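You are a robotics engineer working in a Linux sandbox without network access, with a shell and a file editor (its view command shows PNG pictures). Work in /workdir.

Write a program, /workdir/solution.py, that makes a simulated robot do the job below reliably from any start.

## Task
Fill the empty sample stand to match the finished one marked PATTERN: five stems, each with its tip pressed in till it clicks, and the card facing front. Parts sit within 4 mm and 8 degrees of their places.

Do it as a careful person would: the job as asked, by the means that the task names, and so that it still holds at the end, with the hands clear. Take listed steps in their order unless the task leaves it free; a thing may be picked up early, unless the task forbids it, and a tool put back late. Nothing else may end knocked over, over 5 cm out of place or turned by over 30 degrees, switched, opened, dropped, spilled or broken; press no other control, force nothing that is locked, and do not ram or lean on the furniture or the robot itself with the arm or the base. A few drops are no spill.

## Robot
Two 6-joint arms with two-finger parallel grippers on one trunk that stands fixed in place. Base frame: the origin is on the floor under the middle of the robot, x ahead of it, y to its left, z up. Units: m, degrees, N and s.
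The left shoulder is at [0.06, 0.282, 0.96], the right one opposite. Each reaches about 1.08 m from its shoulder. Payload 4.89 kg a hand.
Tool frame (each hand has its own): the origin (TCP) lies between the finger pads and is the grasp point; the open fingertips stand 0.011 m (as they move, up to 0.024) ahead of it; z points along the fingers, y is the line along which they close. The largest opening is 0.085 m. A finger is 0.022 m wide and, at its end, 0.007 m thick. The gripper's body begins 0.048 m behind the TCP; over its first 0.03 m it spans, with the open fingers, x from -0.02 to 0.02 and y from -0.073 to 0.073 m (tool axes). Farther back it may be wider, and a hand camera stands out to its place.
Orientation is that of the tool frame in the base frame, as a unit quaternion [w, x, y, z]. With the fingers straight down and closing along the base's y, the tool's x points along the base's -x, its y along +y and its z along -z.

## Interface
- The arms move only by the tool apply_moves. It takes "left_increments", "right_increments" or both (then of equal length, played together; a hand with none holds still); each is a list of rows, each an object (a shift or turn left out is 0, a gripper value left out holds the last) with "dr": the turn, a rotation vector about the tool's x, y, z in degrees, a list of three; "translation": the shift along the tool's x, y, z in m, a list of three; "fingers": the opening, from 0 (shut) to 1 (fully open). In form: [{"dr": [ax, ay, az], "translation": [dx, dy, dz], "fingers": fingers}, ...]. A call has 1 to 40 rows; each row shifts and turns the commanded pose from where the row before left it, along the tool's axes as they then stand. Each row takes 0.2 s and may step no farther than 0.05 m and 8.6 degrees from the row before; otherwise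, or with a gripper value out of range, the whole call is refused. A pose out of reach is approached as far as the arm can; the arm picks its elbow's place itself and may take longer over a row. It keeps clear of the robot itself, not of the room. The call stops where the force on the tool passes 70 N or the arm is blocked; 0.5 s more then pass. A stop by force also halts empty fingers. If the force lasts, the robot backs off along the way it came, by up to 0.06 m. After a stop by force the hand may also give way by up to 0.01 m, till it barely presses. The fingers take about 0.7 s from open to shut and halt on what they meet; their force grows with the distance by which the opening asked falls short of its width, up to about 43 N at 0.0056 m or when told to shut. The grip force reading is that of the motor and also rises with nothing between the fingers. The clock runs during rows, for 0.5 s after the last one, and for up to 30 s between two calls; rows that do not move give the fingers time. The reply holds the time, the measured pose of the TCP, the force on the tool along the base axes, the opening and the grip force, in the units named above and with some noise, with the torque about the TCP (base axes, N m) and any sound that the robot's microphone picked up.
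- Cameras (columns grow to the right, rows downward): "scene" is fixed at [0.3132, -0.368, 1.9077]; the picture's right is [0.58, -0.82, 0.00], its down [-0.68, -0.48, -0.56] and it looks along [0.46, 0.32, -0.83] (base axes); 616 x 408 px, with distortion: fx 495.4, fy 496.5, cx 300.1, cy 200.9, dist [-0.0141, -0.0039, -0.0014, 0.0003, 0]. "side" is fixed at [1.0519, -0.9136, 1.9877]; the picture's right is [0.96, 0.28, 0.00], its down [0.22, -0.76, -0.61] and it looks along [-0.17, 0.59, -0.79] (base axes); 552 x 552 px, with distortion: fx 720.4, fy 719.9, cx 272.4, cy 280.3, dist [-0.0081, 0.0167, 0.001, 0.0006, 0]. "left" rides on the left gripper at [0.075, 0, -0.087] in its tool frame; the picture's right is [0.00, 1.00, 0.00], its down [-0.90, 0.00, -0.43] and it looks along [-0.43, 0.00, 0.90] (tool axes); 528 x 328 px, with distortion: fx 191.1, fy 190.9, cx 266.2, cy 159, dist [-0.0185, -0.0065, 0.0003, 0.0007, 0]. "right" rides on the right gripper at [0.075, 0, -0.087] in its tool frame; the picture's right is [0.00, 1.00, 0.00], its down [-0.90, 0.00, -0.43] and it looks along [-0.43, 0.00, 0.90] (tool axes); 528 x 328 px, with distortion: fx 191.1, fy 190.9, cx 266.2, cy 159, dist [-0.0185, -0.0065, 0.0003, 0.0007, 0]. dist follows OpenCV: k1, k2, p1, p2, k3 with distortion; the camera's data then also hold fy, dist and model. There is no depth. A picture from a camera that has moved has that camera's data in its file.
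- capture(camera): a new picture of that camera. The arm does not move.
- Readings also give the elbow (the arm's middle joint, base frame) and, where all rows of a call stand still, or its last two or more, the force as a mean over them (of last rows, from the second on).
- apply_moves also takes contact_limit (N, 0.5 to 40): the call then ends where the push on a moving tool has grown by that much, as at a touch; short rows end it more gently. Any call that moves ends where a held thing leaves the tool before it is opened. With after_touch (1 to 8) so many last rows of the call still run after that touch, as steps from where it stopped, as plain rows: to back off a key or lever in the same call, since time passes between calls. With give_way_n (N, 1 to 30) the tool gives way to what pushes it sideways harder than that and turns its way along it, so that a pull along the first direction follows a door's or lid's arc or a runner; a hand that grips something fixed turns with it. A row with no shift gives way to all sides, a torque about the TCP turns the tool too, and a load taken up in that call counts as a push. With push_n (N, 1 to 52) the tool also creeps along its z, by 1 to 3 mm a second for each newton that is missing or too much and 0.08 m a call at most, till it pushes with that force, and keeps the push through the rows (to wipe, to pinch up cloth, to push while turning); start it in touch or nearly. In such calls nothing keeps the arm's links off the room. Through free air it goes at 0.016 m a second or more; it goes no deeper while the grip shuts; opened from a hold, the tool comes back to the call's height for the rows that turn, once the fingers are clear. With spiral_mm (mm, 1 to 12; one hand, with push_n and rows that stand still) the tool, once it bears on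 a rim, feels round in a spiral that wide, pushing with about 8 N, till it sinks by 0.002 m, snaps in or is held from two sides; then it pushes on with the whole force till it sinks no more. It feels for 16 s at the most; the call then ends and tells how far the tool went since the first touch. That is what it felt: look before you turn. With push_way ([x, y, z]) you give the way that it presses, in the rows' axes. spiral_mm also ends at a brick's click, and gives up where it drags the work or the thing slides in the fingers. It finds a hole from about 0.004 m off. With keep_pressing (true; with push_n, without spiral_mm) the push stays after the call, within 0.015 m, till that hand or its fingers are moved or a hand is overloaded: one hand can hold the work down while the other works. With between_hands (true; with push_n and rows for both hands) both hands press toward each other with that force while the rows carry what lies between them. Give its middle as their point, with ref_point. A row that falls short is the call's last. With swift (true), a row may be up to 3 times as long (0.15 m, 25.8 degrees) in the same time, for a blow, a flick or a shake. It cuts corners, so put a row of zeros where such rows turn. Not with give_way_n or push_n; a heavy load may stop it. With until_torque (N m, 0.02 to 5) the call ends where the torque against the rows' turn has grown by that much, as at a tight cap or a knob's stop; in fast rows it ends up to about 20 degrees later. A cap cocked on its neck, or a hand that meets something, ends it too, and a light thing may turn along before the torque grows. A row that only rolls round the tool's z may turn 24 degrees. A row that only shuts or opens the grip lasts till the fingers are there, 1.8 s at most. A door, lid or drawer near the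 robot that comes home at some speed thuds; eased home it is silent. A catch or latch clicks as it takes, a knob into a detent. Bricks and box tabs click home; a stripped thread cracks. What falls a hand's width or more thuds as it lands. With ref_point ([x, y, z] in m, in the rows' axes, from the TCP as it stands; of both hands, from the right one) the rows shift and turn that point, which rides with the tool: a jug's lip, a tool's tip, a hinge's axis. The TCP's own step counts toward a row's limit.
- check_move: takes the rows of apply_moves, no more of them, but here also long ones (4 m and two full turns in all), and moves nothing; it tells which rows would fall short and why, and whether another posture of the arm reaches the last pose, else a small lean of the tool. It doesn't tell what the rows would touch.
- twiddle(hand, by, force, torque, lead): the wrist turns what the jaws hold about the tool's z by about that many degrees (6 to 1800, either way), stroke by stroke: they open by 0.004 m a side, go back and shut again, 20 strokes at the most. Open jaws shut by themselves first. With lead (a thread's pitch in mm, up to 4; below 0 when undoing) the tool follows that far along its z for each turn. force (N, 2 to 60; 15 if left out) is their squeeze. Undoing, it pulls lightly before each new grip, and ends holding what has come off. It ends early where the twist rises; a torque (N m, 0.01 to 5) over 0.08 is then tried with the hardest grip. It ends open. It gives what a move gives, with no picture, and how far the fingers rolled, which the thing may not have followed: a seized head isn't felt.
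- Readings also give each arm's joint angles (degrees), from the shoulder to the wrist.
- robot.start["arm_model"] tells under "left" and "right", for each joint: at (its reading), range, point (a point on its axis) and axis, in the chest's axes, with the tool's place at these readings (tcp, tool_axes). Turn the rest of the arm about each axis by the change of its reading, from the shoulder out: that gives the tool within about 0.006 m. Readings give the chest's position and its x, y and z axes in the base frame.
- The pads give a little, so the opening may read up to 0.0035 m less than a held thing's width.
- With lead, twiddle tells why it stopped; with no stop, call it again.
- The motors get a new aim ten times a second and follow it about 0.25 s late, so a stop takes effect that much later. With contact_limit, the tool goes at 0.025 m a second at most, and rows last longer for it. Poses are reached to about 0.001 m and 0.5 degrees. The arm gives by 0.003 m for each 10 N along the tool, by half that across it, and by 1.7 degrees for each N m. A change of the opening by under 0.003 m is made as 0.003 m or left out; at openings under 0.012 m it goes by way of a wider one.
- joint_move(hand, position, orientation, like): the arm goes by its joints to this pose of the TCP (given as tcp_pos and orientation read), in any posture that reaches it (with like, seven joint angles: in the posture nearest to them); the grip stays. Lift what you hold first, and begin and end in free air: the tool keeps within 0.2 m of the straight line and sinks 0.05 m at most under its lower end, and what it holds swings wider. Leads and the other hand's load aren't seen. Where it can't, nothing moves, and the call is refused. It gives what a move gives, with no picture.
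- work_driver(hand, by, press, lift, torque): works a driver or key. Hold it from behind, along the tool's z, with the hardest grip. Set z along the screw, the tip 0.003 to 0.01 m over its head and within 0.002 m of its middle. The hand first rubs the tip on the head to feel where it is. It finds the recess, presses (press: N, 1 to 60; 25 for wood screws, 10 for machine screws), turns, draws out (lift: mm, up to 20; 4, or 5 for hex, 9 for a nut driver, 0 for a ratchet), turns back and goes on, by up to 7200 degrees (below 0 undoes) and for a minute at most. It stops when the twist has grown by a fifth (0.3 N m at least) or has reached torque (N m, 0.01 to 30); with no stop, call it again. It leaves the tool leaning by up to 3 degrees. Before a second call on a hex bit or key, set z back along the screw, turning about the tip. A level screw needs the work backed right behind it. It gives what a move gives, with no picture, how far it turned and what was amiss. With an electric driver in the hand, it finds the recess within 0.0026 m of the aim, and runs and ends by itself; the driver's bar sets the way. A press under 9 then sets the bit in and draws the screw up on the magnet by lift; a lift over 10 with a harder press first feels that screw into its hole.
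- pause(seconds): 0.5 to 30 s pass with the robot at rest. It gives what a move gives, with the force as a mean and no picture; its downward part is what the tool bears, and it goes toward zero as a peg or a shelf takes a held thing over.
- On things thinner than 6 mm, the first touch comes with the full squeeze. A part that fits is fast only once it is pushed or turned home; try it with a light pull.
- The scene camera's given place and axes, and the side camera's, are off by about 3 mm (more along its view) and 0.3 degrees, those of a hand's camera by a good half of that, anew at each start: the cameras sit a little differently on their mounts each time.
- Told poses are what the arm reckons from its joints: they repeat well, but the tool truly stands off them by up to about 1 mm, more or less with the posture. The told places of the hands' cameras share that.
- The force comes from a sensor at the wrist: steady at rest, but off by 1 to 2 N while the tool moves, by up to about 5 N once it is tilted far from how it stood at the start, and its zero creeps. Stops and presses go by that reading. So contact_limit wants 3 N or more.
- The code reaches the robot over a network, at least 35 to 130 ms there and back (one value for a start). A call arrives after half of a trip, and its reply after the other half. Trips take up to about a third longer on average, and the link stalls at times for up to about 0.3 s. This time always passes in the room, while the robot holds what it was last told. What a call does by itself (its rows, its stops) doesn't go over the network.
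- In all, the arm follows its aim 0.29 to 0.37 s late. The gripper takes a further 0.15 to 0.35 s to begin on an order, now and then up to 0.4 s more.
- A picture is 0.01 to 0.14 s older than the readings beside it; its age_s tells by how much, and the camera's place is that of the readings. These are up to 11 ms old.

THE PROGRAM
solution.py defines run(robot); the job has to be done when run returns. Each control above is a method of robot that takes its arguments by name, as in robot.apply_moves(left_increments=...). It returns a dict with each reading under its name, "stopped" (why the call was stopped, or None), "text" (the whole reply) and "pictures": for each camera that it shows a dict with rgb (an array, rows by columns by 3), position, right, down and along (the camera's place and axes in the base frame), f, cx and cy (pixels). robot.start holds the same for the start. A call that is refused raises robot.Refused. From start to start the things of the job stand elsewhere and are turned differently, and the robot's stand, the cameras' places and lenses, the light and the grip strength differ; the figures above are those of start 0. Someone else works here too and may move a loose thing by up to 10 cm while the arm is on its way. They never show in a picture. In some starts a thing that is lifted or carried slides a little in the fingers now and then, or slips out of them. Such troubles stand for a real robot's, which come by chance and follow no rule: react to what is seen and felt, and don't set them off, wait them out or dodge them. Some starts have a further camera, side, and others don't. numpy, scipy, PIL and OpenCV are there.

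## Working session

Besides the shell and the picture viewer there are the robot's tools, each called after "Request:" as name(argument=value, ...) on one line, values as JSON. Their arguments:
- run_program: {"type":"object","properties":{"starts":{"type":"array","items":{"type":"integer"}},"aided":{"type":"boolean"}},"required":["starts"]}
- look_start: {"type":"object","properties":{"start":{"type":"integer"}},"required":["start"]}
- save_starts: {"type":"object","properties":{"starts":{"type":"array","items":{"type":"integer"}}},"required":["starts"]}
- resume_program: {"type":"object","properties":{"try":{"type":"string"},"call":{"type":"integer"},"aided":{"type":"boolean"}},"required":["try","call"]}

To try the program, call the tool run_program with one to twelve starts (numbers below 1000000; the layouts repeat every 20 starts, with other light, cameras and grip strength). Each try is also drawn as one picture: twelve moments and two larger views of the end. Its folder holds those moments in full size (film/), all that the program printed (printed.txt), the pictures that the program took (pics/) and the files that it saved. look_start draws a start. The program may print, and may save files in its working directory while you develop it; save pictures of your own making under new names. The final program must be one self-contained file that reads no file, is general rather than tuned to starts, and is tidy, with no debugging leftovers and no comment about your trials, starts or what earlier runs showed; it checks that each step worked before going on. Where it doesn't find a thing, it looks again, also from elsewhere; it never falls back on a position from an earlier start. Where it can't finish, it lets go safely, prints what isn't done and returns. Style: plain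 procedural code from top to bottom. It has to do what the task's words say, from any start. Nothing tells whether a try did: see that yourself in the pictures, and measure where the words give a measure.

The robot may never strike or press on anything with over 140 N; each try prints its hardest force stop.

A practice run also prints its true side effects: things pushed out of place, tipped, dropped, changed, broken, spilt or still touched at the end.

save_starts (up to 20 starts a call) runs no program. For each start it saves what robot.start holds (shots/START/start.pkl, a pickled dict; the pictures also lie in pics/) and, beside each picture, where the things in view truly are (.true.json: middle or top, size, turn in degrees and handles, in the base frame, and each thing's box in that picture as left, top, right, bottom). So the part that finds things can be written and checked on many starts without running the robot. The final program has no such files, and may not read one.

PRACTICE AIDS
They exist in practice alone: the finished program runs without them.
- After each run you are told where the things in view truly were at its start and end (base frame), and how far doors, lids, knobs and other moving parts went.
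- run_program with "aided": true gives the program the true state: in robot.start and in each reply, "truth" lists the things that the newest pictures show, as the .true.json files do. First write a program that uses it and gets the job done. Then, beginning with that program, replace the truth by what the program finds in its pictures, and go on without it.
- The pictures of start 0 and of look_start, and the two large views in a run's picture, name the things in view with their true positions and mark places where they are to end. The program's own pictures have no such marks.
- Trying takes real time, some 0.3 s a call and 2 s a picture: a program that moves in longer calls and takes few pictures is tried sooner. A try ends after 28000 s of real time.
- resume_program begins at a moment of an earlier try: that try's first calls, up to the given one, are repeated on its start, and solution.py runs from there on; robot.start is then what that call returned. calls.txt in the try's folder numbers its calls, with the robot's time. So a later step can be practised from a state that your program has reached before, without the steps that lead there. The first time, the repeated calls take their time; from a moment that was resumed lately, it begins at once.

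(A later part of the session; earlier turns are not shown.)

```bash
cd /workdir && cat src/p5.py
```

```text
# ---------------------------------------------------------------- looking round

SEEN = 0.24
SURE, FAIR = 1.05, 0.75


def holds(cell, hand):
    return cell.held is not None and cell.held.hand == hand


def look_from(cell, hand, pose, fingers=FULL_OPENING):
    park(cell, OTHER[hand])
    if holds(cell, hand):
        pose, fingers = shifted(pose, 0.07 * UP), None
    travel(cell, hand, within_reach(hand, pose), fingers)
    return take(cell, hand)


def overview(cell, x):
    """Pictures of the whole bench from high up; they serve to calibrate the hands' cameras, too."""
    pics = []
    for hand, ys in (("left", (0.08, 0.3)), ("right", (-0.16, -0.4))):
        pics += [look_from(cell, hand, (np.array([x, y, 0.98]), tool(0, 15))) for y in ys]
        calibrate(cell, hand, pics[-2:])
    return pics


def find_spot(cell, pics, name, spots, near=(0.74, 0), reach=0.55):
    """Find a stand or board by its colours, off the other spots.  If it doesn't show, look again from elsewhere."""
    others = {key: spot for key, spot in spots.items() if key != name}
    cards = [bodies_of(cell, "pattern", others["pattern"])[-1]] if "pattern" in others else []
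    spot, score = best_spot(screened(pics, cards), LOOKS[name], others.values(), near, reach)
    if score < 0.15:
        pics = pics + overview(cell, 0.68)
        spot, score = best_spot(screened(pics, cards), LOOKS[name], others.values(), (0.74, 0), 0.55)
    note("first" if reach > 0.2 else "found", name, spot, score)
    if score < 0.15:
        raise Setback(f"the {name} is nowhere to be seen")
    return spot


def first_look(cell):
    """Find the stands and boards roughly, and choose where to survey them from."""
    cell.spots, cell.stations = {}, []
    pics, spots = overview(cell, (0.58, 0.5, 0.66)[cell.setbacks % 3]), {}
    for name in LOOKS:
        spots[name] = find_spot(cell, pics, name, spots)
    back = max(spots["tip board"][0] + 0.04, spots["pattern"][0] + 0.005) + 0.07
    cell.spots, cell.area = spots, (back - 0.28, back, spots["tip board"][1] - 0.25, spots["pattern"][1] + 0.2)
    for hand, ys in (("left", (spots["pattern"][1] + 0.02, spots["stand"][1] + 0.06)),
                     ("right", spots["tip board"][1] + np.array([0.09, -0.11]))):
        rows = [(back - 0.22, 0.91, 25), (back - 0.1, 0.92, 10 if back > 0.9 else 0)]
        for y, way in zip(ys, (1, -1)):
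            cell.stations += [(hand, (np.array([x, y, z]), tool(0, tilt))) for x, z, tilt in rows[::way]]


def update_spots(cell, pics):
    """Measure the stands and boards.  A board is looked for afresh only while it bears what marks it out."""
    stocked = not cell.sockets or any(name in STEMS and found.nest in range(5) for name, found in cell.parts.items())
    for name, spot in list(cell.spots.items()):
        if {"tip board": cell.card_in == name, "stem board": stocked}.get(name, True):
            spot = find_spot(cell, pics, name, cell.spots, spot, 0.13)
        nearest = sorted(pics, key=lambda pic: np.linalg.norm(pic.eye[:2] - spot[:2] + [0.08, 0]))[:3]
        cell.spots[name], support = fit_spot(cell, nearest, name, spot)
        note("spot", name, cell.spots[name], 0, support)
        if support < 0.3 and not cell.sockets:
            raise Setback(f"the {name} is not where it seemed to be")


def read_pattern(cell, pics):
    """Note which stem and tip stand in which socket; of each kind, four must show clearly."""
    sockets = holes(cell, "pattern", SOCKETS)
    for again in (False, True):
        pics = pics + (look_round(cell, sockets[2] + TIP_SEAT) if again else [])
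        kinds = assign(pics, STEMS, sockets), assign(pics, TIPS, sockets + TIP_SEAT)
        note("pattern", [(name[:3], *found) for kind in kinds for name, found in kind.items()])
        if all(sum(score > SEEN for _, score in kind.values()) >= 4 for kind in kinds):
            cell.sockets = {name: index for kind in kinds for name, (index, _) in kind.items()}
            return
    raise Setback("the pattern can't be made out")


def look_at(cell, target, options, hands=None):
    """A picture of a point from close by, or None if no free hand can get a view of it."""
    options = list(options)
    for hand in hands or hands_for(target):
        pose = None if holds(cell, hand) else viewpoint(cell, hand, target, options)
        if pose:
            return look_from(cell, hand, pose, WATCH_OPENING)
    return None


def look_round(cell, point):
    """Pictures of a point from above and from both sides."""
    above = [(0, 10), (0, -12), (90, 15), (-90, 15), (0, 0), (0, 30), (45, 30), (-45, 30)]
    aside = [[(side * azimuth, slope) for slope in (38, 28) for azimuth in (60, 90, 30, 120, 150, 0)]
             for side in (1, -1)]
    pics = []
    for lines in (above, *aside):
        lines = [line for line in lines if all(tool(*line)[:, 2] @ unit(point - pic.eye) < 0.92 for pic in pics)]
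        pic = look_at(cell, point, close_views(lines), [pics[0].hand, OTHER[pics[0].hand]] if pics else None)
        pics += [pic] if pic else []
    return pics


def done(cell, name):
    if name == "card":
        return cell.card_in == "stand" and cell.card_level
    return at_goal(cell, name) and (name in STEMS or name in cell.pressed)


def lost(cell):
    """The parts whose places are not known.  A tip that is pressed in goes with its stem."""
    return [name for name in RODS if name not in cell.parts and not (cell.held and cell.held.name == name)
            and not (name in cell.pressed and not done(cell, stem_for(cell, name)))]


def remember(cell, name, found):
    cell.parts[name] = found
    for tip in riders(cell, name):
        nest = found.nest if at_goal(cell, name) else None
        cell.parts[tip] = place(found.foot + TIP_SEAT[2] * found.axis, found.axis, nest=nest)


def forget(cell, name):
    for tip in riders(cell, name):
        cell.parts.pop(tip, None)
    return cell.parts.pop(name, None)


def doubt(cell, point):
    """How much it counts against a point that the fingers have shut on nothing there."""
    return 0.2 * sum(np.linalg.norm(point - miss) < 0.015 for miss in cell.misses)


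def inspect(cell, point):
    """Look closely at a point and note the lost parts that are surely there.  Returns the doubtful fits."""
    pics, fits = look_round(cell, point + 0.008 * UP), []
    while pics and lost(cell):
        views = [close_up(pic, point + 0.01 * UP) for pic in screened(pics, known_parts(cell))]
        fits = [(name, identify(cell, views, name, point)) for name in lost(cell)]
        for name, found in fits:
            found.score -= doubt(cell, middle_of(name, found)) + 0.2 * (len(pics) == 1)
        name, found = max(fits, key=lambda entry: entry[1].score)
        note("fits", len(pics), [(key[:3], fitted.score) for key, fitted in fits], name, middle_of(name, found), found.axis, found.nest)
        if found.score < SURE:
            return fits
        remember(cell, name, found)
    return []


def search(cell, pics, records):
    """Look closely at the likeliest places for the lost parts, then at the rear and the front of the bench."""
    front, back, right, left = cell.area
    checked, doubtful = [], []
    for rows in ((), (back - 0.025, front + 0.07)):
        if rows and lost(cell):
            points = grid(rows, np.arange(right + 0.08, left - 0.1, 0.16), [BENCH + 0.02])
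            pics = [look_at(cell, point, close_views([(0, 5), (0, -10), (0, 20)], [0.2]))
                    for point in points[np.argsort(points[:, 1])]]
            pics = [pic for pic in pics if pic]
            records = [scenery(cell, pic) for pic in pics]
        if not (pics and lost(cell)):
            break
        chances = len(lost(cell)) + 3
        ranked = [(score - doubt(cell, point), point) for score, point in suspects(cell, pics, records, lost(cell))]
        note("suspects", [np.r_[score, point[:2]] for score, point in ranked[:6]])
        for score, point in sorted(ranked, key=lambda entry: -entry[0]):
            fresh = all(np.hypot(*(point - other)[:2]) > 0.02 for other in checked)
            if fresh and chances and lost(cell) and score > 0.3:
                chances -= 1
                checked.append(point)
                doubtful += inspect(cell, point)
    for name, found in sorted(doubtful, key=lambda entry: -entry[1].score):
        if name in lost(cell) and found.score > FAIR:
            remember(cell, name, found)


def survey(cell):
    """Look over the bench: where the stands, boards and parts are, and what is in place."""
    if not cell.sockets:
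        first_look(cell)
    pics = [look_from(cell, *station) for station in cell.stations]
    update_spots(cell, pics)
    if not cell.sockets:
        measure_area(cell, pics)
        read_pattern(cell, pics)
        for names in (STEMS, TIPS):
            feet = nests(cell, next(iter(names)))[:5]
            for name, (nest, _) in assign(pics, names, feet).items():
                cell.parts[name] = place(feet[nest], nest=nest)
    shows = {name: card_shows(pics, card_pose(name, cell.spots[name])) for name in ("tip board", "stand")}
    note("card", list(shows.values()))
    cell.card_in = max(shows, key=shows.get) if max(shows.values()) > 0.05 and not cell.held else None
    standing = {name: in_nest(cell, pics, name, found.nest)
                for name, found in cell.parts.items() if found.nest is not None}
    note("standing", [(name[:3], found.score) for name, found in standing.items()])
    cell.parts = {name: found for name, found in {**cell.parts, **standing}.items() if found.score > SEEN}
    if not cell.held:
        cell.records = cell.records or screened([scenery(cell, pic) for pic in pics], known_parts(cell), 4)
        cell.news = list(map(novelty, screened(pics, known_parts(cell)), cell.records))
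        search(cell, pics, cell.records)
        if not lost(cell):
            cell.records = screened(pics, known_parts(cell), 4)


# ---------------------------------------------------------------- picking up

def sight_part(cell, pic, name):
    """Measure a part's place in a picture taken from close over it.  Returns how far it was off."""
    old, middle = cell.parts[name], middle_of(name, cell.parts[name])
    line = middle + np.outer(np.arange(0.012, 0.12, 0.002), unit(pic.eye - middle))
    if old.nest is None and distance(line, standing_things(cell, [name, *riders(cell, name)])).min() < 0.002:
        return 0.0
    forget(cell, name)
    view = close_up(pic, middle)
    if old.nest is None:
        found = settle([view], name, old)
        seen = found.score > FAIR - 0.1
    else:
        steps = grid(span(0.004, 0.001), span(0.006, 0.00025), [0])
        shifts = steps @ turn(UP, bearing(old.foot - pic.eye)).T
        scores = match([pic], name, old.foot + shifts, UP)
        edges = agreement([view], rod_bodies(name, old.foot, UP), shifts)
        best = np.argmax(scores / 3 + edges - abs(steps) @ [80, 10, 0])
        found = place(old.foot + shifts[best], UP, scores[best] + edges[best], old.nest)
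        seen = found.score > 0.42
    note("sight", name, found.score, (found.foot - old.foot) * 1000)
    draw("sight", [pic], lambda pic: rod_bodies(name, found.foot, found.axis), found.foot)
    if not seen:
        cell.misses.append(middle_of(name, old))
        raise Setback(f"the {name} is no longer where it was")
    remember(cell, name, found)
    return np.linalg.norm(found.foot - old.foot) + 0.02 * np.linalg.norm(found.axis - old.axis)


def sight_card(cell, pic):
    old = cell.spots[cell.card_in]
    spot, support = fit_spot(cell, [pic], cell.card_in, old, 0.005)
    note("sight card", support, spot - old)
    if support < 0.35:
        raise Setback("the card is no longer where it was")
    cell.spots[cell.card_in] = spot
    return np.linalg.norm(spot[:2] - old[:2])


def hover(cell, plan):
    """Bring the open hand over the place where it is to grip."""
    prisms, shape = obstacles(cell), hand_points(HOVER_OPENING)
    poses = [within_reach(plan.hand, shifted(plan.pose, high * UP)) for high in (0.04, 0.06, 0.08, 0.1, 0.12)]
    park(cell, OTHER[plan.hand])
    pose = next((pose for pose in poses if clearance(plan.hand, pose, shape, prisms) > 0.008), poses[-1])
    if not travel(cell, plan.hand, pose, max(HOVER_OPENING, plan.width)):
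        raise Setback(f"the {plan.hand} hand fell short of its goal")


def approach(cell, name, planner):
    """Hover over a thing and look at it till its place is certain.  Returns the plan for gripping it."""
    plan, certain = planner(cell, name), False
    cell.tries[name] += plan is not None
    for _ in range(4):
        if plan is None:
            return None
        hover(cell, plan)
        if certain:
            return plan
        pic = take(cell, plan.hand)
        certain = (sight_card(cell, pic) if name == "card" else sight_part(cell, pic, name)) < 0.004
        old, plan = plan, planner(cell, name)
        if (plan and plan.hand == old.hand and np.linalg.norm(plan.pose[0] - old.pose[0]) < 0.012
                and np.trace(plan.pose[1].T @ old.pose[1]) > 2.93):
            return plan
    raise Setback(f"the {name} could not be made out clearly")


def feel_down(cell, hand, drop):
    """Lower the hand gently.  Returns True if it touched something on the way."""
    return move(cell, hand, shifted(cell.aim[hand], -drop * UP), step=0.002, touch=3.5)


def rise(cell, hand, by):
    move(cell, hand, shifted(cell.aim[hand], by * UP), step=0.005, rest=3)


def grasp(cell, name, plan):
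    """Go down round a thing and shut the fingers.  Returns the force reading of the free hand.

    For a grip by the ends, the fingertips stay on the ground so as not to ride over a point, and
    they shut only a little under the part's length, since a harder squeeze may flip it."""
    hand, entry, shut = plan.hand, shifted(plan.pose, plan.aside), plan.width - 0.013 if plan.endwise else 0
    high = shifted(entry, (cell.aim[hand][0][2] - entry[0][2]) * UP)
    move(cell, hand, within_reach(hand, high), fingers=plan.width, rest=3)
    free = load(cell, hand)
    down = [within_reach(hand, pose) for pose in poses_between(hand, high, shifted(entry, 0.008 * UP), 0.01)]
    touched = move(cell, hand, *down, step=0.005, touch=6) or feel_down(cell, hand, 0.008 + 0.004 * plan.endwise)
    short = measured(cell, hand)[0][2] - plan.pose[0][2]
    note("pick", name, hand, touched, short * 1000, plan.aside * 1000, plan.endwise)
    found = forget(cell, name)
    cell.pressed.discard(name)
    if touched != plan.endwise:
        rise(cell, hand, 0.0012 if touched else 0.0035)
    if plan.aside.any() and short < 0.003:
        move(cell, hand, shifted(cell.aim[hand], -plan.aside), step=0.002, touch=6)
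    width = set_fingers(cell, hand, shut) if short < 0.003 else 0
    note("width", width * 1000)
    if not shut + EMPTY < width < plan.width - 0.005:
        cell.misses += [middle_of(name, found)] if found else []
        set_fingers(cell, hand, plan.width)
        raise Setback(f"the fingers did not get hold of the {name}")
< truncated lines 312-417 >
...len(views)
        trials.append((scores.max(), shifted(trial, shifts[scores.argmax()])))
    score, trial = max(trials, key=lambda entry: entry[0])
    if score < (0.7 if name in STEMS else 0.35):
        note("held", name, score)
        raise Setback(f"the {name} no longer shows between the fingers as it was taken")

    def grip_for(numbers):
        return compose(trial, (numbers[:3], turn(numbers[3:])))

    def model(numbers, view):
        return [carry(compose(view.holder, grip_for(numbers)), body) for body in SHAPES[name]]

    spread = (0.001, 0.001, 0.001, 2, 0.02, 0.1) if name == "card" else (0.001, 0.001, 0.001, 4, 2, 0.01)
    numbers, _ = fit(own + others, model, np.zeros(6), spread, (2.5, 2, 1.5, 1.5))
    old, cell.held.grip = cell.held.grip, grip_for(numbers)
    note("held", name, score, _, local(planned, cell.held.grip[0]) * 1000,
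         Rotation.from_matrix(planned[1].T @ cell.held.grip[1]).as_rotvec(degrees=True))
    draw("held", [own[-1], others[-1]], lambda view: model(numbers, view), carry(own[-1].holder, cell.held.grip[0]))
    return np.linalg.norm(cell.held.grip[0] - old[0])


def over_goal(cell, goal, gap):
    """The hand's pose that holds the thing so far above the mouth of its goal."""
    return compose(shifted(goal, (depth_of(cell.held.name) + gap) * UP), inverse(cell.held.grip))


def hold_over(cell, goal, gap):
    name, hand, pose = cell.held.name, cell.held.hand, over_goal(cell, goal, gap)
    if clearance(hand, pose, hand_points(0.01), obstacles(cell, partners(cell, name)), 0) < 0:
        raise Setback(f"the {name} has turned too far in the fingers")
    move(cell, hand, within_reach(hand, shifted(pose, 0.004 * UP)), pose, step=0.015, rest=2)


def line_up(cell, turned):
    """Measure the goal while the hand is raised, then the held thing as it comes down.  Returns the goal."""
    name, hand = cell.held.name, cell.held.hand
    first, empty = take(cell, hand), take(cell, OTHER[hand])
    goal, register = sight_goal(cell, [first, empty], turned)
    first.holder = empty.holder = first.pose
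    own, others = [first], []
    if name == "card":
        sight_held(cell, own, [empty])
    stem = rod_bodies(stem_for(cell, name), goal[0] - TIP_SEAT, UP) if name in TIPS else []
    for gap in (0.016, 0.008, 0.012, 0.008):
        hold_over(cell, goal, gap)
        near, far = take(cell, hand), take(cell, OTHER[hand])
        near.holder = far.holder = near.pose
        far.eye = far.eye - register
        side = np.sign(local(near.pose, far.eye)[1])
        finger = [body for body in finger_bodies(near.pose, opening(cell, hand))
                  if side * local(near.pose, body)[:, 1].mean() > -0.002]
        own += screened([near], stem)
        others += screened([far if name == "card" else changes(far, empty)], stem + finger)
        if sight_held(cell, own, others) < 0.0006 and len(others) > 1:
            break
    return goal


def above_goal(cell, goal):
    """How far the held thing still is above its goal."""
    return compose(measured(cell, cell.held.hand), cell.held.grip)[0][2] - goal[0][2]


def feel_round(cell, hand):
    """Let the held thing feel round for its hole under a light push."""
    cell.reading = cell.robot.apply_moves(**{hand + "_increments": [{}, {}]}, push_n=5, spiral_mm=4,
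                                          push_way=(-UP @ cell.aim[hand][1]).tolist())
    cell.aim[hand] = measured(cell, hand)
    move(cell, hand)


def lower_in(cell, goal):
    """Lower the held stem or card.  Tells whether it went "in", stood on the "rim" or met "air"."""
    hand = cell.held.hand
    touched = feel_down(cell, hand, above_goal(cell, goal) + 0.006)
    note("lower", touched, above_goal(cell, goal) * 1000)
    if touched and cell.held.name in STEMS and above_goal(cell, goal) > 0.0055:
        feel_round(cell, hand)
        note("spiral", cell.reading["stopped"], above_goal(cell, goal) * 1000)
    return "air" if not touched else "in" if above_goal(cell, goal) < 0.0055 else "rim"


def press_down(cell, free):
    """Press the held tip a small step down.  Returns how hard it pushes."""
    hand = cell.held.hand
    move(cell, hand, shifted(cell.aim[hand], -0.0012 * UP), rest=2)
    return load(cell, hand) - free


def press_home(cell, goal, free):
    """Press on a tip that is in its bore till it clicks; where it binds, rock it about the bore's mouth.

    Returns False if it has lost its footing.  Only a tip that has clicked counts as pressed."""
    name, hand = cell.held.name, cell.held.hand
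    mouth, lowest = goal[0] + depth_of(name) * UP, above_goal(cell, goal) - 0.007
    across = unit(cell.aim[hand][1][:, 1] * [1, 1, 0])
    along = np.cross(across, UP)
    for rock in (6 * across, -12 * across, 6 * (across + along), -12 * along, 6 * along):
        push = load(cell, hand) - free
        while not cell.clicked and push < 14 and above_goal(cell, goal) > lowest:
            push = press_down(cell, free)
            note("press", push, above_goal(cell, goal) * 1000, cell.clicked)
        if cell.clicked or push < 5:
            break
        position, axes = cell.aim[hand]
        move(cell, hand, *((mouth + turn(rock, part) @ (position - mouth), turn(rock, part) @ axes)
                           for part in (1 / 3, 2 / 3, 1)), rest=2)
        note("rock", rock, load(cell, hand) - free, above_goal(cell, goal) * 1000, cell.clicked)
    if cell.clicked:
        cell.pressed.add(name)
    rise(cell, hand, max(0.0006 * push - 0.001, 0.001))
    return cell.clicked or push > 5


def press_in(cell, goal):
    """Press the held tip down in small steps.  Tells whether it went "in", stood on the "rim" or met "air".

    A shank that has found the bore sinks as the push grows; one that stands on the rim does not
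    sink, and one that slides off the rim loses its push."""
    hand, met, cell.clicked = cell.held.hand, None, False
    free = load(cell, hand)
    feel_down(cell, hand, max(above_goal(cell, goal) - 0.005, 0))
    for _ in range(24):
        push, left = press_down(cell, free), above_goal(cell, goal)
        note("press", push, left * 1000, cell.clicked)
        if met is None and push > 2:
            met = left
        if cell.clicked or (left < -0.002 if met is None else push > 8 or met - left > 0.007):
            break
    if not cell.clicked and (met is None or met < 0.0016 or push < 5):
        return "air"
    if not cell.clicked and met - left < 0.0012:
        return "rim"
    return "in" if press_home(cell, goal, free) else "air"


def feel_for(cell, goal, untried):
    """Try the likeliest of the OFFSETS round the goal in turn.  Returns True once the held thing is in.

    The weights in "untried" are lowered for the offsets that prove wrong."""
    name, hand = cell.held.name, cell.held.hand
    apart = np.linalg.norm(OFFSETS[:, None] - OFFSETS, axis=-1)
    scatter = (0.0015, 0.0018, 1) if name == "card" else (0.002, 0.0012, 1)
    likely = (1 + ((OFFSETS / scatter) ** 2).sum(1)) ** -2.0
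    for _ in range(6):
        best = np.argmax((apart < 0.001) @ (likely * untried))
        hold_over(cell, shifted(goal, goal[1] @ OFFSETS[best]), 0.004)
        note("peck", OFFSETS[best, :2] * 1000)
        outcome = press_in(cell, goal) if name in TIPS else lower_in(cell, goal)
        if outcome == "in":
            return True
        untried[apart[best] < (0.0037 if outcome == "air" else 0.001)] *= 0.03
        rise(cell, hand, depth_of(name) + 0.007 - min(above_goal(cell, goal), depth_of(name)))
    return False


def level_card(cell, hand, goal):
    """Look whether the card has dropped in at both ends; if one rests on the slot's end, slide it off."""
    for _ in range(8):
        fingers = finger_bodies(measured(cell, hand), opening(cell, hand))
        slant = card_slant(*screened([take(cell, OTHER[hand])], fingers), goal)
        if not slant:
            cell.card_level = True
            return
        set_fingers(cell, hand, 0)
        move(cell, hand, shifted(cell.aim[hand], -0.002 * slant * goal[1][:, 1]), rest=2)
        set_fingers(cell, hand, 0.022)
    raise Setback("the card sits askew in its slot")


def leave_in(cell, goal):
    """Let go of the held thing at its goal."""
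    name, hand = cell.held.name, cell.held.hand
    release(cell)
    if name == "card":
        cell.card_in, cell.card_level = cell.card_to, False
        level_card(cell, hand, goal)
    else:
        nest = 5 + cell.sockets[name]
        remember(cell, name, place(goal[0] + PROUD * (name in TIPS and name not in cell.pressed), nest=nest))
    if name in TIPS and name not in cell.pressed:
        raise Setback(f"the {name} has not clicked")


def put(cell):
    name, hand = cell.held.name, cell.held.hand
    plan = plan_put(cell, name, hand, cell.held.grip)
    if plan is None:
        raise Setback(f"the {name} can't be brought to its place as it is held")
    turned, view = plan
    park(cell, OTHER[hand])
    aside = -0.07 * heading(cell.spots["stand"][2]) * (name != "card")
    if not travel(cell, hand, over_goal(cell, goal_of(cell, name, turned), RAISED), None, aside, obstacles(cell)):
        raise Setback(f"the {hand} hand fell short of its goal")
    travel(cell, OTHER[hand], view, WATCH_OPENING)
    untried = np.ones(len(OFFSETS))
    for _ in range(2):
        goal, untried = line_up(cell, turned), np.sqrt(untried)
        if feel_for(cell, goal, untried):
            leave_in(cell, goal)
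            park(cell, OTHER[hand])
            return
        hold_over(cell, goal, RAISED)
    raise Setback(f"the {name} would not go in")


# ---------------------------------------------------------------- the job

MOST_TRIES = 9


def strayed(cell, name):
    """Whether a part lies on the stand."""
    return (name in cell.parts and name not in cell.pressed and lies(cell.parts[name])
            and distance(middle_of(name, cell.parts[name])[None] * [1, 1, 0],
                         [prism(cell.spots["stand"], *STAND_BOXES[0])])[0] < 0.005)


def unfinished(cell):
    """What is still to do, in order: what is loose on the stand, stems, tips, card."""
    order = sorted(RODS, key=lambda name: (not at_goal(cell, name), not strayed(cell, name), name in TIPS,
                                           cell.sockets.get(name, 0)))
    return [name for name in [*order, "card"] if not done(cell, name)]


def ready(cell, name):
    if name == "card":
        return cell.card_in is not None
    return name in cell.parts and (name in STEMS or done(cell, stem_for(cell, name)))


def make_room(cell, name):
    """Stand the stems that hem in a part on the bench."""
    for stem in in_the_way(cell, name):
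        plan = approach(cell, stem, plan_pick)
        if plan:
            cell.tries[name] += 0.5
            pick(cell, stem, plan)
            set_down(cell, upright=True)
            inspect(cell, middle_of(name, forget(cell, name)) - 0.005 * UP)
        if name not in cell.parts:
            raise Setback(f"the {name} is no longer where it was")


def fit_in(cell, name):
    """Bring a thing to its place, or else to a handier place on the bench."""
    plan = approach(cell, name, plan_pick) if ready(cell, name) else None
    if plan and name in TIPS and at_goal(cell, name):
        free, cell.clicked = grasp(cell, name, plan), False
        press_home(cell, goal_of(cell, name), free)
        leave_in(cell, goal_of(cell, name))
    elif plan:
        pick(cell, name, plan)
        put(cell)
    elif name in RODS and (strayed(cell, name) or ready(cell, name) and lies(cell.parts[name])):
        if strayed(cell, name):
            make_room(cell, name)
        plan = approach(cell, name, plan_rescue)
        if plan:
            pick(cell, name, plan)
            set_down(cell)


def work(cell, stuck):
    """Take on the first thing that can be done; the card waits for the rest unless the job is stuck.

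    Returns False if there was nothing."""
    left, before = unfinished(cell), dict(cell.tries)
    for name in sorted(left, key=lambda name: (name == "card", cell.tries[name] > 3)):
        if cell.tries[name] < MOST_TRIES and (name != "card" or stuck or len(left) == 1):
            fit_in(cell, name)
        if cell.tries != before:
            return True
    return False


def withdraw(cell):
    for hand in sorted(SIDE, key=lambda hand: -cell.aim[hand][0][2]):
        park(cell, hand)


def retry_card(cell):
    """Try the stand again with the held card; every other time, give it back to its board for a new grip."""
    cell.tries["card"] += 1
    cell.card_to = "tip board" if cell.tries["card"] % 2 else "stand"
    put(cell)


def new_cell(robot):
    """The record of all that is known about the robot and the bench."""
    cell = SimpleNamespace(
        robot=robot, reading=robot.start, aim={},   # the last reply, and each hand's commanded pose
        mounts={}, lens_shift={}, white={},         # each hand camera's place, its correction, the bench's colour
        area=(0.70, 0.77, -0.45, 0.45),             # bare bench (front, back, right, left); measured in the survey
        spots={}, parts={}, sockets={},             # stands and boards, stems and tips, each part's socket number
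        held=None, pressed=set(), clicked=False,    # the thing in the hand, the tips that have clicked
        card_in="tip board", card_to="stand", card_level=True,
        stations=[], records=[], news=[],           # survey poses, their earlier pictures, what has changed since
        misses=[], patches=[],                      # where the fingers found nothing, where parts were set down
        tries=dict.fromkeys([*RODS, "card"], 0), setbacks=0)
    for hand in SIDE:
        pose, raw = measured(cell, hand), robot.start["pictures"][hand]
        axes = np.array([raw["right"], raw["down"], raw["along"]])
        cell.aim[hand], cell.lens_shift[hand], cell.white[hand] = pose, np.zeros(3), np.float32([200] * 3)
        cell.mounts[hand] = local(pose, raw["position"]), axes @ pose[1]
    return cell


def run(robot):
    cell = new_cell(robot)
    idle = 0
    for rounds_left in range(40, 0, -1):
        try:
            if cell.held and (cell.held.name in RODS or cell.tries["card"] >= MOST_TRIES or rounds_left < 5):
                set_down(cell, upright=cell.held.name == "card")
            withdraw(cell)
            survey(cell)
            if cell.held:
                retry_card(cell)
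            elif not unfinished(cell) or idle == 3 or rounds_left < 5:
                withdraw(cell)
                break
            idle, cell.card_to = idle + 1, "stand"
            while work(cell, stuck=idle > 1):
                idle = 0
        except (Setback, robot.Refused) as trouble:
            idle, cell.setbacks = 0, cell.setbacks + 1
            print("Setback:", trouble)
            note("SETBACK", trouble)
    print("Not done: " + ", ".join(unfinished(cell)) if unfinished(cell) else "The stand matches the pattern.")
```

```bash
cd /workdir && cat src/p4.py
```

```text
# ---------------------------------------------------------------- planning

HOVER_OPENING = 0.05
WATCH_OPENING = 0.02
RAISED = 0.045


def bounding(spot, body):
    """The prism round a body, square to a spot."""
    points = local(on_bench(spot), body) * 1000
    low, high = points.min(0), points.max(0)
    return prism(spot, (low[0], high[0]), (low[1], high[1]), high[2])


def standing_things(cell, skip=()):
    """Prisms round the stands, the boards, the cards and the parts."""
    prisms = [prism(cell.spots["pattern"], (-23, -5), (-93, 93), 98)]
    for name, spot in cell.spots.items():
        count = 3 if name == "pattern" or "card" not in skip else 2
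        prisms += [bounding(spot, body) for body in bodies_of(cell, name, spot)[:count]]
    for name, found in cell.parts.items():
        if name not in skip:
            prisms += [bounding((*found.foot[:2], bearing(found.axis)), body)
                       for body in rod_bodies(name, found.foot, found.axis)]
    return prisms


def obstacles(cell, skip=(), level=BENCH):
    """Whatever stands higher than a level, with fences for the fixtures round the work area.

    The rear fence makes room for a skipped part that lies beyond it."""
    front, back, right, left = cell.area
    back = max([back] + [middle_of(name, cell.parts[name])[0] + 0.025 for name in skip if name in cell.parts])
    fences = [prism((back, 0, 0), (start, 500), (-900, 900), top) for start, top in ((0, 34), (12, 64), (33, 110))]
    fences += [prism((front, left, 0), (0, 500), (60, 500), 50), prism((front, right, 0), (0, 500), (-500, -60), 50)]
    return [box for box in fences + standing_things(cell, skip) if box[-1] > level + 0.002]


def hands_for(point):
    return sorted(SIDE, key=lambda hand: -SIDE[hand] * (point[1] - 0.03))


def arm_points(hand, pose, width):
    """Points on the gripper and round the wrist."""
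    ball = 0.06 * grid(*[(-1, 0, 1)] * 3) / np.sqrt(2)
    return np.vstack([carry(pose, hand_points(width)), *(centre + ball for centre in posture(hand, pose)[1])])


def viewpoint(cell, hand, target, options, skip=(), other_arm=None):
    """The hand's pose for the first of the options that gives a free view of a target.

    An option is the line of sight and the way of the fingers, each (azimuth, tilt), and the distance.
    While parts are lost, the hand keeps above anything that they may be."""
    prisms, screens = obstacles(cell, skip), standing_things(cell, skip)
    prisms.append(prism((0, 0, 0), (0, 2000), (-2000, 2000), 0 if other_arm else 62))
    if not other_arm:
        prisms.append(prism(cell.spots["stand"], (-23, -5), (-93, 93), 92))
    for line, fingers, reach in options:
        sight, axes, away = tool(*line)[:, 2], tool(*fingers), np.arange(0.008, reach, 0.004)
        pose = target - reach * sight - axes @ cell.mounts[hand][0], axes
        if not posture(hand, pose):
            continue
        if (distance(target - np.outer(away, sight), screens) < np.minimum(away / 5, 0.006)).any():
            continue
        if clearance(hand, pose, hand_points(WATCH_OPENING), prisms) < 0.015:
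            continue
        if other_arm and other_arm.query(arm_points(hand, pose, WATCH_OPENING), 1, 0, 2, 0.03)[0].min() < 0.02:
            continue
        return pose
    return None


def close_views(lines, reaches=(0.17, 0.2, 0.24)):
    """Options for viewpoint along these lines of sight, such that the fingers don't hide the target."""
    ways = [(azimuth, tilt) for azimuth in (0, 45, -45, 90, -90) for tilt in (0, 20, -20, 35, -35, 50)]
    for reach, line, fingers in itertools.product(reaches, lines, ways):
        x, y, z = tool(*line)[:, 2] @ tool(*fingers)
        if -0.45 * z < x < 0.1 * z and abs(y) < 0.7 * z:
            yield line, fingers, reach


def lies(found):
    return found.axis[2] < 0.8


def floor_for(cell, name, height):
    """How far down the fingers may go at a height along a part: to the ground, or a little under one that leans."""
    found = cell.parts[name]
    centre = found.foot + height * found.axis
    return max(level_under(cell, centre), centre[2] - 0.009 if lies(found) else BENCH)


def gripping(pose, grip, width, endwise=False):
    """A way to take a thing: the hand's pose, the thing's pose in the shut hand, and the opening before.

    Next to a wall the hand comes down a little "aside" and slides in from there."""
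    return SimpleNamespace(pose=pose, grip=grip, width=width, endwise=endwise, aside=np.zeros(3), hand=None, handy=True)


def standing_grips(cell, name, hand):
    """Slanting grips, as deep as the room over the ground allows."""
    found, part = cell.parts[name], RODS[name]
    centre, lean = found.foot + part.grip * found.axis, turn(swing(UP, found.axis))
    room = centre[2] - floor_for(cell, name, part.grip) - 0.0015
    for tilt in (40, 45, 34, 50, 25) if name in TIPS else (38, 45, 30, 52, 20, 10):
        sin, cos = np.sin(np.radians(tilt)), np.cos(np.radians(tilt))
        deep = np.clip((room - 0.011 * sin) / cos, 0.004, 0.007)
        between_pads = [max(0.011 - (room - deep * cos) / sin, -0.002), 0, 0.024 - deep]
        for azimuth in -SIDE[hand] * np.array([0, 15, -15, 30, -30, 45, -45, 60, -60, 80, -80]):
            axes = lean @ tool(azimuth, tilt)
            pose = centre - axes @ between_pads, axes
            yield gripping(pose, compose(inverse(pose), (found.foot, lean @ turn(UP, azimuth))), 0.024)


def lying_grip(cell, name, height, tilt, skew, flip=1, slide=0.0, least=0.0):
    """A grip at a height along a part, with the corners of the pads right under it.

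    A part that is taken a little askew turns square as the fingers shut; one taken by its ends does not."""
    found, part = cell.parts[name], RODS[name]
    azimuth, endwise = bearing(found.axis) + 90 - 90 * flip, abs(skew) > 50
    axes = tool(azimuth + skew, flip * tilt)
    x, y, _ = (np.outer(part.heights - height, found.axis * [1, 1, 0]) @ tool(azimuth + skew, 0)).T
    thick = 2 * (abs(y) + part.radii * abs(np.cos(np.radians(skew))))[abs(x) < 0.016].max()
    corner = [np.sign(flip * tilt) * (0.011 - slide) if tilt else slide, 0, finger_end(thick if endwise else 0)]
    floor = np.r_[(found.foot + height * found.axis)[:2], floor_for(cell, name, height) + 0.001]
    shut = axes if endwise else tool(azimuth, flip * tilt)
    attitude = turn(UP, azimuth) @ turn([0, 1, 0], flip * lean_of(found))
    grip = compose(inverse((floor - shut @ corner, shut)), (found.foot, attitude))
    return gripping((floor - axes @ corner, axes), grip, round(max(thick + 0.008, least), 3), endwise)


def card_grips(cell, hand):
    card = card_pose(cell.card_in, cell.spots[cell.card_in])
    for tilt, along in ((0, 0), (15, 0), (25, 0.02), (35, 0.02), (35, 0.05), (45, 0.05), (50, 0.075), (60, 0.08)):
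        for flip in (1, -1):
            axes = tool(cell.spots[cell.card_in][2] - flip * SIDE[hand] * 90, flip * tilt)
            pose = carry(card, [0, SIDE[hand] * along, 0.078]) - axes @ [0, 0, 0.012], axes
            yield gripping(pose, compose(inverse(pose), card), 0.02)


def goal_of(cell, name, turned=0):
    """The pose in which a thing is to end; stems and tips may be turned about their axes."""
    if name == "card":
        return card_pose(cell.card_to, cell.spots[cell.card_to])
    socket = holes(cell, "stand", SOCKETS[cell.sockets[name]])
    return socket + TIP_SEAT * (name in TIPS), turn(UP, cell.spots["stand"][2] + turned)


def at_goal(cell, name):
    return name in cell.parts and cell.parts[name].nest == 5 + cell.sockets[name]


def stem_for(cell, tip):
    return next(name for name in STEMS if cell.sockets[name] == cell.sockets[tip])


def riders(cell, name):
    """The tip that is pressed into this stem, if there is one."""
    return [tip for tip in cell.pressed if stem_for(cell, tip) == name]


def partners(cell, name):
    return [name, stem_for(cell, name)] if name in TIPS else [name, *riders(cell, name)]


def imagined(cell, gone=(), **parts):
    """The cell as it would be with some parts gone and others in new places."""
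    kept = {name: found for name, found in cell.parts.items() if name not in gone}
    return altered(cell, parts={**kept, **parts})


def depth_of(name):
    """How far a thing goes in."""
    return 0.006 if name in TIPS else 0.012


def plan_put(cell, name, hand, grip):
    """How the thing is turned to suit the hand, and the pose from which the other hand watches."""
    yaw, side = cell.spots["stand"][2], SIDE[hand]
    skip = partners(cell, name)
    prisms = obstacles(cell, skip)
    for turned in (0,) if name == "card" else (45, 35, 55, 25, 15, 0, -15):
        goal = goal_of(cell, name, -side * turned)
        pose = compose(goal, inverse(grip))
        column = [shifted(pose, rise * UP) for rise in np.linspace(0, depth_of(name) + RAISED, 3)]
        if not all(posture(hand, stage) for stage in column):
            continue
        if clearance(hand, pose, hand_points(0.022), prisms) < (0.002 if name == "card" else 0.004):
            continue
        thing = carry(grip, np.vstack(SHAPES[name]))
        other_arm = cKDTree(np.vstack([np.r_[arm_points(hand, stage, 0.022), carry(stage, thing)] for stage in column]))
        if name == "card":
            options = [((yaw + side * off, 50), (yaw + side * (off - 20), 45), reach)
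                       for reach in (0.2, 0.23, 0.26, 0.3) for off in (10, 25, 40)]
        else:
            slopes = (70, 62) if name in TIPS else (55, 62)
            offs = [apart - turned for apart in (100, 85, 70) if apart - turned <= 70]
            options = [((yaw + side * off, slope), (yaw + side * (off - aside), slope - slant), reach)
                       for reach in (0.13, 0.15, 0.18, 0.22) for slope in slopes for off in offs
                       for aside, slant in ((25, 5), (38, 5), (30, 15))]
        target = goal[0] + (0.04 if name == "card" else depth_of(name)) * UP
        view = viewpoint(cell, OTHER[hand], target, options, skip, other_arm)
        if view:
            return -side * turned, view
    return None


def plan_pick(cell, name):
    """A hand and a grip with which the thing can go straight to its place."""
    found = cell.parts.get(name)
    if found and middle_of(name, found)[0] > cell.area[1]:
        return None
    prisms = obstacles(cell, [name, *riders(cell, name)], floor_for(cell, name, RODS[name].grip) if found else BENCH)
    for hand in hands_for(found.foot if found else cell.spots[cell.card_in]):
        if name == "card":
            grips = card_grips(cell, hand)
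        elif lies(found):
            grips = (lying_grip(cell, name, RODS[name].grip, angle - lean_of(found), skew, least=0.022)
                     for skew in (0, 6, -6, 12, -12) for angle in (44, 40, 48, 36, 52))
        else:
            grips = standing_grips(cell, name, hand)
        hopeless = []
        for plan in grips:
            if any(np.allclose(plan.grip[1], axes) for axes in hopeless):
                continue
            if clearance(hand, plan.pose, hand_points(plan.width), prisms) < 0.004:
                continue
            if plan_put(cell, name, hand, plan.grip):
                plan.hand = hand
                return plan
            hopeless.append(plan.grip[1])
    return None


def plan_rescue(cell, name):
    """The handiest grip with which an awkwardly placed part can be moved elsewhere.

    Tight grips are not risked near the card while it waits in its board; after each miss the choice varies."""
    part = RODS[name]
    near_card = np.hypot(*(cell.parts[name].foot - holes(cell, "tip board", BOARD_SLOT))[:2]) < 0.15
    least = 0.002 if near_card and cell.card_in == "tip board" else -0.002
    around = functools.cache(lambda height: obstacles(cell, [name, *riders(cell, name)], floor_for(cell, name, height)))
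    heights = [(part.grip, 0), (part.grip - 0.007, 0.3), (part.grip + 0.006, 0.4)] + [(0.01, 0.2)] * (name in STEMS)
    options = [(cost + abs(tilt) / 50 + abs(skew) / 40, height, tilt, skew, 0) for height, cost in heights
               for tilt in span(45, 15) for skew in span(45, 15)]
    options += [(cost + 0.5 + abs(skew) / 40, height, 0, skew, slide) for height, cost in heights
                for skew in span(15, 15) for slide in (-0.008, 0.008)]
    options += [(1.5 + abs(skew) / 100 + 40 * abs(slide), part.length / 2, 0, 90 + skew, slide)
                for skew in span(30, 10) for slide in span(0.0075, 0.0025)]
    options += [(2 + abs(tilt) / 60 + abs(skew) / 100, part.length / 2, tilt, 90 + skew, 0.003)
                for skew in span(15, 15) for tilt in (-30, -15, 15, 30)]
    best, merit, random = None, -np.inf, np.random.default_rng(len(cell.misses))
    for hand, flip, (cost, height, tilt, skew, slide) in itertools.product(SIDE, (1, -1), options):
        cost += 0.2 * hands_for(cell.parts[name].foot).index(hand) + random.uniform(0, 0.2 * len(cell.misses))
        if 2 - cost <= merit:
            continue
        plan = lying_grip(cell, name, height, tilt, skew, flip, slide)
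        room = clearance(hand, plan.pose, hand_points(plan.width), around(height))
        if room <= least:
            continue
        for away in (0, 0.006, -0.006) if room < 0.004 else (0,):
            aside = away * np.cross(plan.pose[1][:, 1], UP)
            gap = clearance(hand, shifted(plan.pose, aside), hand_points(plan.width), around(height))
            worth = 400 * min(gap, 0.005) - cost - 80 * abs(away)
            if worth > merit:
                best, merit = altered(plan, hand=hand, aside=aside, handy=room > 0.002 and not plan.endwise), worth
    return best


def in_the_way(cell, name):
    """The fewest stems that have to leave the stand before a part among them can be taken."""
    middle = middle_of(name, cell.parts[name])
    near = sorted((stem for stem in STEMS if at_goal(cell, stem)),
                  key=lambda stem: np.linalg.norm(cell.parts[stem].foot - middle))
    plans = [plan_rescue(imagined(cell, [part for stem in near[:count] for part in partners(cell, stem)]), name)
             for count in range(4)]
    costs = [count + 2.5 * (not plan.handy) if plan else np.inf for count, plan in enumerate(plans)]
    return near[:np.argmin(costs)]


def plan_lay(cell, upright):
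    """The hand's pose that puts the held part on a free patch of the bench, and that patch.

    Unless it is to stand upright it is laid as flat as may be, and if possible so that it can go
    straight to its place from there."""
    name, hand, grip = cell.held.name, cell.held.hand, cell.held.grip
    prisms, (front, back, right, left), stand = obstacles(cell), cell.area, cell.spots["stand"]
    prisms += [prism(patch * [1, 1, 0], (-10, 10), (-10, 10), 90) for patch in cell.patches[-3:]]
    points = grid(np.arange(front + 0.09, back - 0.08, 0.02), np.arange(right + 0.1, left - 0.1, 0.02), [BENCH])
    room = np.minimum(distance(points, prisms), 0.06) - 0.03 * abs(points[:, 1] - stand[1] + 0.12)
    room -= upright * 0.3 * np.maximum(0.2 - abs(points[:, 1] - stand[1]), 0)
    thing = carry(grip, np.vstack(SHAPES[name]))
    shape = np.vstack([hand_points(0.012), thing])
    choice = None
    for share in (1, 0.7, 0.4, 0)[:1 if upright else 4]:
        for point, azimuth in itertools.product(points[np.argsort(-room)[:24]], (45, -45, 80, -80, 135, -135, 0)):
            axis = tool(azimuth, 0) @ grip[1][:, 2]
            wanted = UP if upright else direction(bearing(axis), RODS[name].lie)
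            axes = turn(swing(axis, wanted), share) @ tool(azimuth, 0)
            middle = axes @ (thing.min(0) + thing.max(0)) / 2
            pose = point - np.r_[middle[:2], (shape @ axes[2]).min()], axes
            gap = min(clearance(hand, pose, hand_points(0.05), prisms), distance(carry(pose, thing), prisms).min())
            if gap > 0.008:
                laid = place(point) if upright else place(*lying(name, point, bearing(axis)))
                if share < 1 or name == "card" or plan_pick(imagined(cell, **{name: laid}), name):
                    return pose, point
                choice = choice or (pose, point)
        if choice:
            return choice
    raise Setback(f"there is no room to put the {name} down")
```

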